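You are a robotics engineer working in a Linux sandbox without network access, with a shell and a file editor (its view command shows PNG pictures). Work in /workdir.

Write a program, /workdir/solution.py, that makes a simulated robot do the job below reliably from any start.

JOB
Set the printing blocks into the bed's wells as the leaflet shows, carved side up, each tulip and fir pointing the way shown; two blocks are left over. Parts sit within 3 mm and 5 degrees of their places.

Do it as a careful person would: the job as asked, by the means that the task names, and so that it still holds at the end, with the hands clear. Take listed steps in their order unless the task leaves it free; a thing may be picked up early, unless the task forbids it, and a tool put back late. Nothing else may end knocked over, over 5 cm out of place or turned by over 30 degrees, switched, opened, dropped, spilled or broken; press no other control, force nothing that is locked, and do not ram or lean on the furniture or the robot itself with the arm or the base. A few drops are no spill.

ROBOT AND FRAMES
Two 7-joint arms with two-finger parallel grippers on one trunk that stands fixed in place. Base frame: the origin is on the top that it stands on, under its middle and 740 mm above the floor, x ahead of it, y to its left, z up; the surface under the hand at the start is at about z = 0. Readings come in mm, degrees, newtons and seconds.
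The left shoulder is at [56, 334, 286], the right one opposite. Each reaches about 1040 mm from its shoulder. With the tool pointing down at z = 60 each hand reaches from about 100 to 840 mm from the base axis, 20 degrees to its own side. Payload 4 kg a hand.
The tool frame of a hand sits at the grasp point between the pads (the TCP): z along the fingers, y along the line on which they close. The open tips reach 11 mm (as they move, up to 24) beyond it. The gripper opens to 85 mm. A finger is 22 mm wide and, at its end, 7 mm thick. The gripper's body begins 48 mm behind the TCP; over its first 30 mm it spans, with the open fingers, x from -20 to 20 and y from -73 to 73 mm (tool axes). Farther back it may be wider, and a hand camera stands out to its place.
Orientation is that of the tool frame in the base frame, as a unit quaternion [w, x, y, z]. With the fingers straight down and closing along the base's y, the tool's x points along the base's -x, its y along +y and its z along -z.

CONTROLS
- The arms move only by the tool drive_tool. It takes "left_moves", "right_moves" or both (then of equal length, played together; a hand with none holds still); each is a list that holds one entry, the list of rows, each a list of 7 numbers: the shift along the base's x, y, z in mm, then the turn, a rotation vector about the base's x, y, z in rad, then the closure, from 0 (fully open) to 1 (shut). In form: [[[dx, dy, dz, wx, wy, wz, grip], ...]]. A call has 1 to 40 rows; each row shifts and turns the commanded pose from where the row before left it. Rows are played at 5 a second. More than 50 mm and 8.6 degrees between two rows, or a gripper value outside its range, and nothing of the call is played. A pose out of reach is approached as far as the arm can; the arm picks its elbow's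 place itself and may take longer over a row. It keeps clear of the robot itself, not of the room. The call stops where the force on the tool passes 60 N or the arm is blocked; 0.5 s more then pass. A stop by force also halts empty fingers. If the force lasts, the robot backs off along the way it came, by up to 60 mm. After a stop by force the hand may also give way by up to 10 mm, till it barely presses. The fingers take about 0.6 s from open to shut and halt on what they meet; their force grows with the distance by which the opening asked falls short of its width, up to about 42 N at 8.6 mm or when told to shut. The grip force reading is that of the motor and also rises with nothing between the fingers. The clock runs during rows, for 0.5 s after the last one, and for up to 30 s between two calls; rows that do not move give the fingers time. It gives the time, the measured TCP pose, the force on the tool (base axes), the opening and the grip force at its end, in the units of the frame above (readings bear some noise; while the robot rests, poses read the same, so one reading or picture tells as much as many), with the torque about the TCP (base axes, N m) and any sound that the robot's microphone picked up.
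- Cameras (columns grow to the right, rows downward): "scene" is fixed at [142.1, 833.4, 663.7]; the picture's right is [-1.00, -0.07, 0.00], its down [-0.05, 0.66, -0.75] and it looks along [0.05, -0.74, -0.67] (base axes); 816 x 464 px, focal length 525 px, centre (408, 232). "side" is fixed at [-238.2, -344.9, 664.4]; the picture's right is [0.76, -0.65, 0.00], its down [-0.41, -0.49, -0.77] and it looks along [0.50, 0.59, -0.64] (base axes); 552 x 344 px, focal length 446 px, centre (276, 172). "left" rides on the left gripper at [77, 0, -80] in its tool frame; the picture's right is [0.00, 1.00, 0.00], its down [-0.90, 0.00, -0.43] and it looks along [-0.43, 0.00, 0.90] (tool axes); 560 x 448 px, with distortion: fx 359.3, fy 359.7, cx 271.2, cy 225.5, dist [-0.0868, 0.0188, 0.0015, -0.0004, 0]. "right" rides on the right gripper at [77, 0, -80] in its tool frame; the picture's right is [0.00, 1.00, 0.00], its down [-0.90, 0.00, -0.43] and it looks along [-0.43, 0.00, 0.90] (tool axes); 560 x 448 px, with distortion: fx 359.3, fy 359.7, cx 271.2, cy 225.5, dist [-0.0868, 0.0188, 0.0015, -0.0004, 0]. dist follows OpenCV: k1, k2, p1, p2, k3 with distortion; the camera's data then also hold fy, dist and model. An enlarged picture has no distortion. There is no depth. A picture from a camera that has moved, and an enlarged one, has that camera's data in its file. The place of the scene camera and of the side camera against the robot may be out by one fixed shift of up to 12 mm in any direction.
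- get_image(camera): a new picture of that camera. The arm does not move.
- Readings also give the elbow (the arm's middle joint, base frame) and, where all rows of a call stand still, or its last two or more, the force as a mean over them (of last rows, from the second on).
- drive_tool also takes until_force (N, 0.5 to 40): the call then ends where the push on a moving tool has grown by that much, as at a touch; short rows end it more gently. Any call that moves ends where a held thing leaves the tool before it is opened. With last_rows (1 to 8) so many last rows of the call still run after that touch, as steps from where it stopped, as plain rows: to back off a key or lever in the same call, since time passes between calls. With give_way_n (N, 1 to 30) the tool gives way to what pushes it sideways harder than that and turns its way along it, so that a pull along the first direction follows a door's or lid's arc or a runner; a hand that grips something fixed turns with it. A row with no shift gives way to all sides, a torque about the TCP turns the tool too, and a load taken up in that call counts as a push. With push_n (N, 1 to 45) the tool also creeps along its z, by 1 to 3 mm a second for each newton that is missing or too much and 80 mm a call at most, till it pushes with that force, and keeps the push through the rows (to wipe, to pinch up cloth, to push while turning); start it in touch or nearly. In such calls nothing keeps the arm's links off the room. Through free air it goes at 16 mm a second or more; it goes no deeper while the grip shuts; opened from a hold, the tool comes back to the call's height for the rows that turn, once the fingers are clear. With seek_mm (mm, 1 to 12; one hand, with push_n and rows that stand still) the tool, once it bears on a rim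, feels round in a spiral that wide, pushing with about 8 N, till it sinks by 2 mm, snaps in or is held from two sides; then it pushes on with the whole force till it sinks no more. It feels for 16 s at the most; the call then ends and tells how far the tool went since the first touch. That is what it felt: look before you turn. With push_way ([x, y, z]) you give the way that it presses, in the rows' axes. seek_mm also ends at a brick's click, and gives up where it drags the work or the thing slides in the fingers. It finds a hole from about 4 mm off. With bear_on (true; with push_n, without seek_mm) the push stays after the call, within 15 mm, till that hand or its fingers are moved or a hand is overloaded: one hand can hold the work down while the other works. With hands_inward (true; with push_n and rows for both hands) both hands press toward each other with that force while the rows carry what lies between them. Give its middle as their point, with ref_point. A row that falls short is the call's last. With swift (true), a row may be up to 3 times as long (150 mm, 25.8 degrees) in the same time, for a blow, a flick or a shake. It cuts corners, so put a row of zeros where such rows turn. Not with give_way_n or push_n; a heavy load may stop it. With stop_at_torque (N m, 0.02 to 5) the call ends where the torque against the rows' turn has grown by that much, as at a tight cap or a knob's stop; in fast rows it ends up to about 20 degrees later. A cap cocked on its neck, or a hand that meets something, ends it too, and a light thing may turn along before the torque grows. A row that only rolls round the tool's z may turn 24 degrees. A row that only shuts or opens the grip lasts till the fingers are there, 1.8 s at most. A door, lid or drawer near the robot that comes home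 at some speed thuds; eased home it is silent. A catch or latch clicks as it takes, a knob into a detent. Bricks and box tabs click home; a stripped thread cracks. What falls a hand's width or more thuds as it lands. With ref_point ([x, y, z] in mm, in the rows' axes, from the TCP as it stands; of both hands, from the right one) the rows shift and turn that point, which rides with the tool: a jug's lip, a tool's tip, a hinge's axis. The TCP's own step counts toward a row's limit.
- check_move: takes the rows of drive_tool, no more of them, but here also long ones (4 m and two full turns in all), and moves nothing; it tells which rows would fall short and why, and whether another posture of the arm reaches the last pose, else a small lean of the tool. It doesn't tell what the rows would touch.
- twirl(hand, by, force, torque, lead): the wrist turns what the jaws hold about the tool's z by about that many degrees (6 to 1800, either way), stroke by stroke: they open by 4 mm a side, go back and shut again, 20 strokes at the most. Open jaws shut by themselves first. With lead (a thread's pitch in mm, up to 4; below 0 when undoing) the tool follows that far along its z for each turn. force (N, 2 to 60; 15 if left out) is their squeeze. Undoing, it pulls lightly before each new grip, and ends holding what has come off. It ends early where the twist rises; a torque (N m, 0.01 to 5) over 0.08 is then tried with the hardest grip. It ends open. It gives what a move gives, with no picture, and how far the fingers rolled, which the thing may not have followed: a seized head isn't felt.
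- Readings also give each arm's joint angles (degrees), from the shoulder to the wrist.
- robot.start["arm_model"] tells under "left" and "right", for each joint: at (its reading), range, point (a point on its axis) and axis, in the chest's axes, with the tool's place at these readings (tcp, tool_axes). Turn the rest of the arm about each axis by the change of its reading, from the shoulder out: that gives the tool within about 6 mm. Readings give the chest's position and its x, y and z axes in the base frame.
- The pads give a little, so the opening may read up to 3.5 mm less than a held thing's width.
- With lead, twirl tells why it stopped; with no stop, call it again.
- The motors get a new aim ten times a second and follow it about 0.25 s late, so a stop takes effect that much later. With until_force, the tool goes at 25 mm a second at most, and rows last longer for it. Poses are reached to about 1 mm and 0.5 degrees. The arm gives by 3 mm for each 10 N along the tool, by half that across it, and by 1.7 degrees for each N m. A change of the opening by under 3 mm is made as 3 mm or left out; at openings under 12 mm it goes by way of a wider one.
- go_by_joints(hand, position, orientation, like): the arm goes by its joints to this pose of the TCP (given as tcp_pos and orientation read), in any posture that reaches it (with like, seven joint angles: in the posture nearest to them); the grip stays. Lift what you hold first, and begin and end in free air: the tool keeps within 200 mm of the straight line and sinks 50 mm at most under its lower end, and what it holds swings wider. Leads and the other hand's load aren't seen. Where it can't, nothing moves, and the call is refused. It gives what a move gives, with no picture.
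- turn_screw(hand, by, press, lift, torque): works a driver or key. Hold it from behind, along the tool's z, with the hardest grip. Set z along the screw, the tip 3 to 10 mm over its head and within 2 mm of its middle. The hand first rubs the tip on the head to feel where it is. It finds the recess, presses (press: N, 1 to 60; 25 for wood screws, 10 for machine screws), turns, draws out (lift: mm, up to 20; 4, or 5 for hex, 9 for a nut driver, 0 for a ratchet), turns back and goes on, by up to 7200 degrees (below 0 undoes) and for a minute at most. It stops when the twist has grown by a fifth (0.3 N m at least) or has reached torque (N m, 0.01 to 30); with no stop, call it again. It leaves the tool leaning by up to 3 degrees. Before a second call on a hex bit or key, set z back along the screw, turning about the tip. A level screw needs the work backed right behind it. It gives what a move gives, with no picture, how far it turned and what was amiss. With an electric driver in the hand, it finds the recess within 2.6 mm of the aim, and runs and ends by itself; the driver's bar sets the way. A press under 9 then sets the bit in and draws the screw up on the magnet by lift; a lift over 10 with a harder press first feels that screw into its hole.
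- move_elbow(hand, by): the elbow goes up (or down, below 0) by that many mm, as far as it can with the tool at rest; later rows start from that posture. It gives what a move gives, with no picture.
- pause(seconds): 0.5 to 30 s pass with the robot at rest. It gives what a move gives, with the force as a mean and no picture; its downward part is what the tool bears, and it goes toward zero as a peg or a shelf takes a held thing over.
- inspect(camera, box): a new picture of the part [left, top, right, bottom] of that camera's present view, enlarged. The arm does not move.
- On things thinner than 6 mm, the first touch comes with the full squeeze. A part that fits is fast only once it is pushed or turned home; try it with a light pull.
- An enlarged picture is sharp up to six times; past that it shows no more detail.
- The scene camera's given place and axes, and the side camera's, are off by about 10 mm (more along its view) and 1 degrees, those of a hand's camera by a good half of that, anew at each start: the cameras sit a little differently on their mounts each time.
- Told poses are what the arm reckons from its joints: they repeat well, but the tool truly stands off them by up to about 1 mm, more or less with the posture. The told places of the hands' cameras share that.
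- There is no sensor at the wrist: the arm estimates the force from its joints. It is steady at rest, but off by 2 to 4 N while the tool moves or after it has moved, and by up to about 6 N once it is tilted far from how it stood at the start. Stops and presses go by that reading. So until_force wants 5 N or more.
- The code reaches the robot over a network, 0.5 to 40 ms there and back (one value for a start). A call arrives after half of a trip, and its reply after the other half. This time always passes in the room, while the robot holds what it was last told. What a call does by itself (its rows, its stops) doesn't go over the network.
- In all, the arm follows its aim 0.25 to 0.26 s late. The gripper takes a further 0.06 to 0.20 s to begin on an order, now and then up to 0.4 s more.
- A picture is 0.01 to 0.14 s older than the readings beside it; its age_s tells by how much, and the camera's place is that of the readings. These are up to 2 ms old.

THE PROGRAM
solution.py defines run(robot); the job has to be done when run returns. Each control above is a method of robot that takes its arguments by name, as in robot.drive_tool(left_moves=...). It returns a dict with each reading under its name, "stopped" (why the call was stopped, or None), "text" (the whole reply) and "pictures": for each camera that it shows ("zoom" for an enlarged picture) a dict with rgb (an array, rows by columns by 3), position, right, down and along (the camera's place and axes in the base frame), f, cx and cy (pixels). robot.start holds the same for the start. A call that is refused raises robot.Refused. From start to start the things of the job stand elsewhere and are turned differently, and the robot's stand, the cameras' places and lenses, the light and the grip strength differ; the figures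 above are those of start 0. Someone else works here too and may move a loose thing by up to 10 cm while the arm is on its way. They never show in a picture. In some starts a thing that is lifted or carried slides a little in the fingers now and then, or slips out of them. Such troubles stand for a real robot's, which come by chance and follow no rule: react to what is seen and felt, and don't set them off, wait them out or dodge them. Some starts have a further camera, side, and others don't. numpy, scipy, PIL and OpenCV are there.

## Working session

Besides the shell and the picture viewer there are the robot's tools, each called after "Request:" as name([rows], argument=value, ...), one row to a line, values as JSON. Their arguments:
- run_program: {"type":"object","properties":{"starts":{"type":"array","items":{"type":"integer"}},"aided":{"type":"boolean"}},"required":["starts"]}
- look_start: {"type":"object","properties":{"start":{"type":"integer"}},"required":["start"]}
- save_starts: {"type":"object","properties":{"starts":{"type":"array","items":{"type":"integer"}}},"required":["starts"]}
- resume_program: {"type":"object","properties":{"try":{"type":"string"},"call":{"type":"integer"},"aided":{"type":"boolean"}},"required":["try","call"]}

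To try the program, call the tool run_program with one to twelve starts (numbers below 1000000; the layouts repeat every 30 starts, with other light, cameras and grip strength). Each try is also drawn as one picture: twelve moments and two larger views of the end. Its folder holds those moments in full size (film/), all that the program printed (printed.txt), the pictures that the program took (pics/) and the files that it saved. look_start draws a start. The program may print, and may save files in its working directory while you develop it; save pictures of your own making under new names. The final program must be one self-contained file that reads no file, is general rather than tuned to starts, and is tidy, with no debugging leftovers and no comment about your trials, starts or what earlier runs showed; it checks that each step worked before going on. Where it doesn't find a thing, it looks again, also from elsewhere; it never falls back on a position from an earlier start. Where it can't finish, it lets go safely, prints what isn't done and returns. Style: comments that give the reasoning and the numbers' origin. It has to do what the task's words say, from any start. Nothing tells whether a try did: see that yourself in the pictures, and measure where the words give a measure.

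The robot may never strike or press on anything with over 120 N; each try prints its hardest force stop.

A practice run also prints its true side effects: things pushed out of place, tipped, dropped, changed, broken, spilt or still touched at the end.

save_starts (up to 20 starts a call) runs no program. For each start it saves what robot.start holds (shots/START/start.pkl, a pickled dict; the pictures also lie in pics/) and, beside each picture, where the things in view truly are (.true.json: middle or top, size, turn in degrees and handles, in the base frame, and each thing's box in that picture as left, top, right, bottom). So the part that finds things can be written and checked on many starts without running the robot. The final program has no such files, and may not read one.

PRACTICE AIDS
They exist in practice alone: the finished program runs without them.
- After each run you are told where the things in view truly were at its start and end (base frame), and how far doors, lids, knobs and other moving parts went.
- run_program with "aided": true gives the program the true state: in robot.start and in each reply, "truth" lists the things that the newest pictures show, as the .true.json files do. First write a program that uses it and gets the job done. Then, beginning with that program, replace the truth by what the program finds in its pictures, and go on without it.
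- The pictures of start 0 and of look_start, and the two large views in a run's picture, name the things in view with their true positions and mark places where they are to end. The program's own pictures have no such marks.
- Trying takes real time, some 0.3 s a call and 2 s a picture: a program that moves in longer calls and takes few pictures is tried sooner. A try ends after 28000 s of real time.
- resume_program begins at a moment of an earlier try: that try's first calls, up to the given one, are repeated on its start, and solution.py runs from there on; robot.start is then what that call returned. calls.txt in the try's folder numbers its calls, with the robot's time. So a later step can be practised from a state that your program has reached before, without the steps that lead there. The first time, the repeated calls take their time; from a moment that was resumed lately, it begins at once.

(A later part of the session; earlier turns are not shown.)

```bash
cd /workdir; f=runs/022_start125/dev.txt; grep -n "plan_for well 8" $f | tail -3; n=$(grep -n "plan_for well 8" $f | tail -1 | cut -d: -f1); sed -n "$n,$((n+32))p" $f | cut -c1-210; grep "sits_in" $f | tail -13 | cut -c1-120
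```

```text
266: 199.6 plan_for well 8 tulip cost 69 right from (172.5 401.3 -0.0 y8.4 t0.0) to (150.0 150.0 0.0 y60.0 t0.0) st [  78.  637.   32. -160.   19.    0.] open 56
274: 220.8 plan_for well 8 tulip cost 80 left from (172.5 401.3 -0.0 y8.4 t0.0) to (300.0 390.0 0.0 y30.0 t0.0) st [ 20. 270.  32. -12.  26.  -0.] open 56
291: 245.4 plan_for well 8 tulip cost 10 left from (300.3 390.8 0.0 y30.0 t0.0) to (263.6 20.8 12.0 y89.9 t0.0) st [ 14. 248.  33.  16.  -0.  -0.] open 56
 245.4 plan_for well 8 tulip cost 10 left from (300.3 390.8 0.0 y30.0 t0.0) to (263.6 20.8 12.0 y89.9 t0.0) st [ 14. 248.  33.  16.  -0.  -0.] open 56
 247.5   #191 drive left 6  [301.1 390.1 103.5] q [-27  15 -15 138   9  27 -26] F [ 1  1 -1] w 56.0  
 247.5   #192 pic36 left
 247.5 notice t(299.8 390.1 0.0 y30.3 t0.0) l(297.1 227.0 0.0 y5.0 t0.0) | known 6 hints []
 251.1   #193 drive left 4 {'until_force': 12} [298.6 391.   33.3] q [-18  29  -4 143  16   8 -32] F [0 0 1] w 56.0  
 252.2   #194 drive left 1  [299.6 391.1  33.5] q [-18  29  -5 143  16   9 -32] F [1 0 0] w 38.0  
 253.6   #195 drive left 4  [299.  391.   89.4] q [-26  18 -15 139  12  24 -28] F [ 0 -1 -2] w 38.0  
 257.7   #197 drive right 16  [ 313.5 -503.   113.9] q [ -4  27  46 123 -28  50   7] F [-1  0  0] w 56.0  
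 260.7   #199 drive left 12  [263.9  20.4  89.4] q [  59   27    4  119   -4   34 -142] F [ 2 -1 -1] w 38.0  
 260.7   #200 pic37 left
 260.7 measure_held change [ 0.4  0.  -1.  -0.  -0.  -0.1] share 0.98
 260.7 fit_bed count 12 moved (-0.2 0.8 0.0 y-0.0 t0.0)
 262.4   #201 drive left 3 {'until_force': 20} [263.8  21.8  62.4] q [  59   31    4  120   -4   29 -142] F [1 1 2] w 38.0  
 263.8   #202 drive left 3 {'until_force': 20} [263.6  22.2  48. ] q [  59   33    4  121   -5   26 -141] F [-2  5 12] w 38.0  
 265.7   #203 drive left 1  [263.6  21.9  47.9] q [  59   33    4  121   -5   26 -141] F [-1  0  0] w 46.0  
 267.0   #204 drive left 4  [264.   20.8 113.5] q [  60   24    6  118   -4   38 -142] F [ 1 -1 -1] w 46.0  
 267.0   #205 pic38 left
 267.0 sits_in 8 True share 0.83 err [ 0.4 -0.1 -1.7  0.2  1.6  0.1]
 267.0 identify fir share 0.72 (203.9 -165.7 0.0 y93.2 t0.0)
 267.0 notice f(203.9 -165.7 0.0 y93.2 t0.0) | known 5 hints []
 267.0 plan_for well 9 fir cost 23 left from (203.9 -165.7 0.0 y93.2 t0.0) to (347.5 -35.4 12.0 y179.9 t0.0) st [-74. 516.  33.  77.   0.   0.] open 56
 270.7   #207 drive left 14  [ 203.3 -165.9  102.9] q [ 63  42 -17  88  14  53 -88] F [2 2 1] w 56.0  
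 270.7   #208 pic39 left
 270.7 notice f(204.7 -163.5 0.0 y94.2 t0.0) f(135.2 -173.9 0.0 y6.3 t0.0) | known 5 hints []
 274.3   #209 drive left 4 {'until_force': 12} [ 205.3 -163.2   34. ] q [ 64  47 -15  92  16  43 -90] F [2 1 0] w 56.0  
 275.9   #210 drive left 1  [ 205.2 -163.1   33.9] q [ 64  47 -15  92  16  43 -90] F [2 1 0] w 38.0  
 277.3   #211 drive left 4  [ 204.8 -163.7   90.2] q [ 64  42 -16  90  14  50 -89] F [ 0  1 -2] w 38.0  
 280.7   #213 drive left 14  [347.3 -34.   89.5] q [  55   36    5  100   -4   44 -138] F [-1  0 -1] w 38.0  
 280.7   #214 pic40 left
 280.7 measure_held change [-0.  -0.5  1.2  0.  -0.   0. ] share 0.92
 280.7 fit_bed count 43 moved (-0.1 0.8 0.0 y-0.0 t0.0)
 282.5   #215 drive left 3 {'until_force': 20} [347.9 -35.4  61. ] q [  55   39    5  101   -5   40 -137] F [0 0 1] w 38.0  
 283.9   #216 drive left 3 {'until_force': 20} [347.1 -33.8  45.8] q [  55   40    5  103   -6   37 -136] F [-1  4  9] w 38.0  
 364.1 sits_in 11 True share 1.00 err [ 0.1 -0.   1.9 -0.   1.5 -0.2]
 366.1 sits_in 0 True share 1.00 err [-0.3  0.1 -1.8 -0.3 -0.6 -0.3]
 366.1 sits_in 1 True share 0.90 err [-0.5  0.1 -1.1  0.1 -0.8 -0.1]
 366.1 sits_in 2 True share 1.00 err [ 0.3 -0.1  0.7 -0.1  0.7 -0.3]
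 366.1 sits_in 3 True share 0.97 err [ 0.1  0.3 -1.  -1.2  0.1 -0.2]
 366.1 sits_in 4 True share 0.97 err [-0.2 -0.5  0.2  1.7 -0.8 -0. ]
 366.1 sits_in 5 True share 1.00 err [-0.4 -0.   0.2  0.2 -0.9 -0.2]
 366.1 sits_in 6 True share 1.00 err [-0.2 -0.1 -1.8  0.  -0.2 -0.2]
 366.1 sits_in 7 True share 0.96 err [ 0.1 -0.2 -0.7  1.   0.2 -0.3]
 366.1 sits_in 8 True share 0.96 err [ 1.1  0.4 -0.1 -1.3  3.7 -0.2]
 366.1 sits_in 9 True share 0.97 err [ 0.5  0.3 -1.7 -0.8  1.2  0.3]
 366.1 sits_in 10 True share 1.00 err [-0.6 -0.  -0.9 -0.5 -1.9  0.3]
 366.1 sits_in 11 True share 0.99 err [-0.7  0.1  1.7 -0.6 -1.5 -0. ]
```

```bash
cd /workdir && f=runs/022_start491/dev.txt; grep -E "calibrate|plan_for|measure_held|fit_bed|sits_in|PRINT|push_n" $f | head -120 | cut -c1-175
```

```text
  11.5 fit_bed count 1179 moved (-7.9 3.6 0.0 y0.4 t0.0)
  11.5 calibrate right bed (393.1 246.2 0.0 y-45.6 t0.0) mount [-0.07, -5.14, -5.15, 0.5, 0.21, -0.37]
  30.1 fit_bed count 1200 moved (4.2 5.3 0.0 y0.6 t0.0)
  30.1 calibrate left bed (391.9 244.9 0.0 y-45.0 t0.0) mount [4.01, -5.11, -0.65, 0.3, -0.24, 0.21]
  35.8 plan_for well 0 tulip cost 18 left from (562.5 323.3 0.0 y-39.7 t0.0) to (500.8 254.8 12.0 y-45.0 t0.0) st [  -1.  502.   33. -129.    0.    0.] open 56
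  50.3 measure_held change [ 0.1 -0.2 -0.1  0.1  0.1 -0.1] share 0.98
  50.3 fit_bed count 138 moved (0.3 0.1 0.0 y-0.1 t0.0)
  56.1 sits_in 0 True share 0.98 err [0.2 0.1 1.4 0.2 0.6 0.1]
  56.1 plan_for well 1 rosette cost 7 left from (467.9 422.0 -0.0 y43.9 t0.0) to (461.2 294.4 12.0 y45.0 t0.0) st [  13.  418.   33. -149.   -0.   -0.] open 56
  66.5 measure_held change [-0.4  0.  -1.8  0.   0.1 -0.1] share 0.97
  66.5 fit_bed count 133 moved (0.1 0.3 0.0 y-0.0 t0.0)
  72.2 sits_in 1 True share 1.00 err [ 0.1 -0.1  0.4 -0.3  0.4 -0.2]
  72.2 plan_for well 2 tulip cost 16 left from (234.2 52.4 -0.0 y159.4 t0.0) to (421.6 334.0 12.0 y135.0 t0.0) st [-58. 328.  33. -53.  -0.   0.] open 56
  87.3 measure_held change [ 0.   0.7 -3.1 -0.1 -0.1 -0.1] share 1.00
  87.3 fit_bed count 115 moved (0.1 0.3 0.0 y-0.0 t0.0)
  93.3 sits_in 2 True share 1.00 err [-0.1 -0.1  0.8 -0.   0.   0.1]
  93.3 plan_for well 3 fir cost 12 left from (410.3 529.6 0.0 y58.1 t0.0) to (441.4 235.0 12.0 y45.0 t0.0) st [  30.  403.   33. -152.    0.    0.] open 56
 104.6 measure_held change [ 0.1  0.1  0.1 -0.  -0.   0. ] share 0.96
 104.6 fit_bed count 150 moved (0.6 0.2 0.0 y-0.0 t0.0)
 110.2 sits_in 3 True share 0.97 err [ 0.  -0.2  1.1  0.9 -0.1  0.3]
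 110.2 plan_for well 4 fir cost 18 left from (339.7 -54.5 0.0 y144.7 t0.0) to (401.8 274.6 12.0 y-135.0 t0.0) st [-54. 475.  33. -71.   0.   0.] open 56
 122.8 measure_held change [ 0.   0.8  0.8  0.  -0.   0. ] share 0.96
 122.8 fit_bed count 112 moved (0.1 0.0 0.0 y-0.0 t0.0)
 128.5 sits_in 4 True share 0.97 err [-0.3  0.2  0.1 -0.3 -0.5  0. ]
 128.5 plan_for well 5 rosette cost 10 left from (252.7 137.5 0.0 y-148.0 t0.0) to (362.2 314.2 12.0 y-135.0 t0.0) st [-45. 272.  33. -13.  -0.   0.] open 56
 138.8 measure_held change [-0.   0.4 -0.   0.   0.1  0.1] share 1.00
 138.8 fit_bed count 111 moved (0.0 -0.3 0.0 y-0.0 t0.0)
 144.4 sits_in 5 True share 0.98 err [ 0.2  0.3 -0.1 -0.2 -0.2  0. ]
 144.4 plan_for well 6 rosette cost 9 left from (316.7 84.3 0.0 y46.4 t0.0) to (421.5 175.6 12.0 y45.0 t0.0) st [-44. 355.  33.   0.  -0.   0.] open 56
 155.0 measure_held change [ 0.  -0.1  0.1 -0.   0.  -0.1] share 0.97
 155.0 fit_bed count 40 moved (0.1 0.5 0.0 y-0.0 t0.0)
 160.6 sits_in 6 True share 0.98 err [ 0.1  0.5 -0.  -0.4 -0.1 -0.1]
 160.6 plan_for well 7 tulip cost 25 left from (155.7 143.4 0.0 y-36.9 t0.0) to (382.0 215.2 12.0 y-135.0 t0.0) st [-57. 272.  35.  20.  12.  -0.] open 56
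 173.0 measure_held change [ 0.2 -0.1  0.1 -0.  -0.  -0. ] share 1.00
 173.0 fit_bed count 122 moved (0.5 -0.1 0.0 y0.0 t0.0)
 179.1 sits_in 7 True share 0.93 err [ 0.1  0.3  0.3 -0.5 -0.4 -0.2]
 179.1 plan_for well 8: none
 183.4 plan_for well 8 tulip cost 15 left from (526.3 647.8 -0.0 y-12.5 t0.0) to (342.4 254.9 12.0 y45.0 t0.0) st [ 34. 564.  33. -47.  -0.   0.] open 56
 195.6 measure_held change [ 0.2  0.   0.1  0.  -0.1  0. ] share 1.00
 195.6 fit_bed count 12 moved (0.1 -0.1 0.0 y0.0 t0.0)
 201.2 sits_in 8 True share 0.96 err [ 0.1  0.  -0.   0.1  0.  -0.1]
 201.2 plan_for well 9 fir cost 34 right from (211.1 310.0 0.0 y72.2 t0.0) to (362.5 157.4 12.0 y134.4 t0.0) st [ 77. 658.  33.  -5.   0.  -0.] open 56
 221.6 measure_held change [-0.2 -0.1  0.1  0.  -0.1 -0. ] share 1.00
 221.6 fit_bed count 17 moved (0.1 -0.0 0.0 y0.0 t0.0)
 224.6 sits_in 9 False share 0.16 err [-0.1  0.1  0.3 -0.3 -0.5  0.3]
 227.5   #178 drive right 12 {'push_n': 12} [363.6 160.2  53.1] q [ 52  51 -12  77  12  52  68] F [-1 -2 12] w 37.9  
 227.5 sits_in 9 False share 0.14 err [-0.  -0.1 -0.1  0.2 -0.2 -0.2]
 238.5   #180 drive right 3 {'push_n': 10, 'seek_mm': 4} [361.  156.9  45.4] q [ 51  53 -13  76  12  54  68] F [0 0 1] w 37.9 STOP row 3 (right hand): it sank and bears again,
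 240.7 sits_in 9 True share 1.00 err [ 0.1  1.2  0.1 -1.5  1.2  0.5]
 240.7 plan_for well 10 rosette cost 44 left from (644.4 417.9 -0.0 y23.4 t0.0) to (322.6 195.5 12.0 y45.0 t0.0) st [  9. 591.  33. -75.   0.  -0.] open 56
 260.6 measure_held change [ 0.  -0.4 -0.2 -0.1  0.  -0. ] share 0.94
 260.6 fit_bed count 13 moved (0.0 0.2 0.0 y-0.0 t0.0)
 266.2 sits_in 10 True share 1.00 err [ 0.1  0.2  0.5  0.  -0.   0.2]
 266.2 plan_for well 11 fir cost 27 right from (95.7 209.1 -0.0 y-25.3 t0.0) to (284.1 237.4 12.0 y-45.6 t0.0) st [ 86. 540.  33. 158.  -0.  -0.] open 56
 283.2 measure_held change [-0.1 -0.6 -0.   0.   0.  -0.1] share 0.99
 283.2 fit_bed count 2 moved (0.3 -0.0 0.0 y0.0 t0.0)
 286.2 sits_in 11 False share 0.04 err [ 0.1  0.  -0.1 -0.1  0.3  0.5]
 289.1   #214 drive right 12 {'push_n': 12} [285.4 240.   53.4] q [ 52  61 -37  66  36  64 135] F [-2 -3 13] w 37.9  
 289.1 sits_in 11 False share 0.03 err [-0.   0.   0.2 -0.  -0.  -0. ]
 305.9   #216 drive right 3 {'push_n': 10, 'seek_mm': 4} [286.4 238.9  53.4] q [ 52  60 -36  66  36  64 134] F [2 1 9] w 37.9  [1.0, -1.2, -0.1]
 305.9 sits_in 11 False share 0.12 err [-0.  -0.   1.1 -0.1 -1.1 -0.5]
 307.1 PRINT Trying another way, as the block did not go into its well.
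 314.4 plan_for well 11 fir cost 3 right from (209.6 149.7 0.0 y-45.5 t0.0) to (284.1 237.4 12.0 y-45.6 t0.0) st [ 73. 502.  33. 152.   0.  -0.] open 56
 323.7 measure_held change [-0.1 -0.3  0.   0.   0.1 -0.1] share 0.99
 323.7 fit_bed count 0 moved (-0.0 -0.0 0.0 y-0.0 t0.0)
 326.7 sits_in 11 False share 0.04 err [-0.  -0.1 -0.7  0.1 -0.5  0.5]
 329.7   #238 drive right 12 {'push_n': 12} [284.4 239.8  52.2] q [ 52  61 -38  66  37  64 134] F [ 1  0 12] w 37.9  
 329.7 sits_in 11 False share 0.05 err [-0.1  0.   0.4 -0.2  0.2 -0.6]
 334.5   #240 drive right 3 {'push_n': 10, 'seek_mm': 4} [277.8 243.   52.2] q [ 52  61 -38  66  37  64 134] F [-2  2  6] w 37.9  [-6.8, 3.2, 0.0]
 334.5 sits_in 11 False share 0.13 err [ 0.4 -0.1  0.   0.3  1.   0.2]
 335.7 PRINT Trying another way, as the block did not go into its well.
 343.0 plan_for well 11 fir cost 9 right from (209.3 150.4 0.0 y-45.2 t0.0) to (284.1 237.4 12.0 y-45.6 t0.0) st [ 77. 444.  35. 148.  12.  -0.] open 56
 352.8 measure_held change [-0.1  0.1 -0.5  0.1  0.  -0. ] share 0.96
 352.8 fit_bed count 0 moved (-0.0 -0.0 0.0 y-0.0 t0.0)
 356.1 sits_in 11 False share 0.11 err [ 0.  -0.  -0.1  0.3 -0.4  0.8]
 359.1   #262 drive right 12 {'push_n': 12} [282.7 236.9  54.7] q [ 52  54 -35  82  47  47 120] F [-1 -2 13] w 37.9  
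 359.1 sits_in 11 False share 0.07 err [ 0.3 -0.  -0.   0.4  0.8 -0. ]
 364.7   #264 drive right 3 {'push_n': 10, 'seek_mm': 4} [275.4 241.9  54.8] q [ 53  54 -35  82  47  48 121] F [ 0 -1  8] w 37.9  [-7.2, 5.0, 0.0]
 364.7 sits_in 11 False share 0.05 err [ 0.2  0.1  0.9 -0.4  0.8 -0.2]
 365.9 PRINT Trying another way, as the block did not go into its well.
 373.4 plan_for well 11 fir cost 15 right from (210.2 150.5 0.0 y-45.3 t0.0) to (284.1 237.4 12.0 y-45.6 t0.0) st [ 73. 503.  33.  62.  -0.  -0.] open 56
 384.8 measure_held change [-0.1  0.2  0.4  0.1 -0.1 -0.2] share 0.93
 384.8 fit_bed count 7 moved (-0.3 0.0 0.0 y-0.0 t0.0)
 387.8 sits_in 11 False share 0.27 err [-0.1 -0.4 -0.5  0.8 -1.3  0.2]
 390.8   #286 drive right 12 {'push_n': 12} [285.1 239.7  53.6] q [ 60  56 -19  67  19  59  54] F [ 0 -2 12] w 37.9  
 390.8 sits_in 11 False share 0.31 err [-0.1 -0.1 -0.7  0.  -1.  -0.5]
 400.6   #288 drive right 3 {'push_n': 10, 'seek_mm': 4} [281.9 235.5  45.9] q [ 59  57 -20  67  19  60  55] F [0 0 2] w 37.9 STOP row 3 (right hand): it sank and bears again,
 403.3 sits_in 11 False share 0.31 err [ 0.  -0.2  0.1  0.4  0.2  0.1]
 403.3 PRINT Looking for the fir block, as it is not seen sitting in its well.
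 408.4 plan_for well 11 fir cost 12 right from (285.5 232.5 20.0 y-45.8 t0.0) to (284.1 237.4 12.0 y-45.6 t0.0) st [ 68. 606.  53.  66.   0.  -0.] open 46
 417.5 PRINT Looking for the fir block, as it slipped out of the fingers.
 422.7 plan_for well 11 fir cost 18 right from (285.4 233.1 20.0 y-45.7 t0.0) to (284.1 237.4 12.0 y-45.6 t0.0) st [ 74. 637.  55.  61.  12.   0.] open 46
 433.7 measure_held change [ 0.2  0.2 -0.   0.1  0.1 -0.1] share 0.90
 433.7 fit_bed count 7 moved (-0.6 0.0 0.0 y-0.0 t0.0)
 436.7 sits_in 11 False share 0.18 err [-0.1  0.  -0.1 -0.4 -0.8  0.2]
 439.7   #324 drive right 12 {'push_n': 12} [282.7 242.8  55. ] q [ 69  60 -12  58  22  70  50] F [ 0  0 11] w 37.9  
 439.7 sits_in 11 False share 0.39 err [ 0.1 -0.   1.4  1.   0.2 -1. ]
 456.4   #326 drive right 3 {'push_n': 10, 'seek_mm': 4} [283.1 243.2  55.1] q [ 69  60 -12  56  21  71  48] F [ 0 -1  8] w 37.9  [0.5, 0.7, 0.0]
 456.4 sits_in 11 False share 0.34 err [ 0.1  0.1  0.9  1.9  0.6 -1.7]
 457.6 PRINT Trying another way, as the block did not go into its well.
 465.2 plan_for well 11 fir cost 9 right from (209.8 149.9 -0.0 y-45.4 t0.0) to (284.1 237.4 12.0 y-45.6 t0.0) st [ 79. 538.  35.  56.  12.   0.] open 56
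 474.4 measure_held change [ 0.2  0.2 -0.   0.1  0.  -0.1] share 0.90
 474.4 fit_bed count 7 moved (-0.6 0.0 0.0 y-0.0 t0.0)
 477.3 sits_in 11 False share 0.35 err [ 0.1  0.   1.2  0.5  0.5 -0.5]
 480.3   #348 drive right 12 {'push_n': 12} [282.6 242.4  54.9] q [ 69  60 -12  58  22  70  50] F [ 1 -2 10] w 37.9  
 480.3 sits_in 11 False share 0.36 err [ 0.  -0.3  1.4  0.8 -0.6 -0.4]
 493.9   #350 drive right 3 {'push_n': 10, 'seek_mm': 4} [274.5 248.3  55.1] q [ 70  61 -13  56  22  72  49] F [ 1 -3  9] w 37.9  [-8.2, 6.2, 0.2]
 493.9 sits_in 11 False share 0.48 err [-0.1  0.2  0.7 -0.1 -2.1 -0.8]
 495.1 PRINT Trying another way, as the block did not go into its well.
 502.8 plan_for well 11 fir cost 11 right from (209.8 149.7 -0.0 y-45.2 t0.0) to (284.1 237.4 12.0 y-45.6 t0.0) st [ 64. 469.  35.  71. -15.   0.] open 56
 513.0 measure_held change [ 0.3  0.2  0.5 -0.   0.1 -0.1] share 0.98
 513.0 fit_bed count 7 moved (-0.0 -0.0 0.0 y-0.0 t0.0)
 516.0 sits_in 11 False share 0.27 err [ 0.  -0.2  0.9  0.6  0.2  0.5]
 518.9   #372 drive right 12 {'push_n': 12} [288.4 237.4  54.7] q [ 46  56 -28  75  10  48  66] F [-1 -4 11] w 37.9  
 518.9 sits_in 11 False share 0.28 err [ 0.1  0.3  0.2 -0.9  0.5  0.4]
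 534.5   #374 drive right 3 {'push_n': 10, 'seek_mm': 4} [285.2 232.6  46.7] q [ 46  57 -29  75  10  48  66] F [1 0 0] w 37.9 STOP row 3 (right hand): it sank and bears again,
 537.2 sits_in 11 True share 0.97 err [ 0.1 -1.  -0.1  3.1  0.5  0.3]
 539.2 sits_in 0 True share 1.00 err [-0.6 -0.  -0.9  0.5 -1.7 -0.6]
 539.2 sits_in 1 True share 0.92 err [-0.8 -0.3 -0.4  1.  -2.  -0.4]
 539.2 sits_in 2 True share 1.00 err [ 0.7  0.4  1.1 -1.2  1.8 -0.6]
```

```bash
cd /workdir; ls; wc -l src/*.py; cat build.sh
```

```text
__pycache__
bed0.npy
beds.pkl
build.sh
cases.pkl
casts.pkl
col.py
core.py
f1.txt
f2.txt
f3.txt
fa.sh
fake.py
g1.txt
g2.txt
lay.py
lint.py
m.npy
m1.py
m2.py
m3.py
m4.py
m5.py
mount0.npy
pics
pole.py
q0.pkl
q1.pkl
rect.py
rl.py
runs
sheet.py
shots
show.py
solution.py
solution_021.py
src
src_011
src_012b
src_013
src_014
src_020
start0
t1.py
t10.py
t11.py
t12.py
t13.py
t14.py
t15.py
t15h.py
t16.py
t17.py
t18.py
t19.py
t2.py
t20.py
t21.py
t22.py
t23.py
t24.py
t26.py
t27.py
t28.py
t29.py
t3.py
t30.py
t4.py
t5.py
t6.py
t7.py
t8.py
t9.py
v
xl.py
   173 src/a_base.py
   566 src/b_vision.py
   480 src/c_arm.py
   110 src/d_plan.py
   107 src/dev.py
   586 src/e_job.py
  2022 total
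#!/bin/bash
# ./build.sh -> tidy program; ./build.sh dev -> with the development harness
cd /workdir
cat src/a_base.py src/b_vision.py src/c_arm.py src/d_plan.py src/e_job.py > solution.py
[ "$1" = dev ] && cat src/dev.py >> solution.py
python -m py_compile solution.py && wc -l solution.py
```

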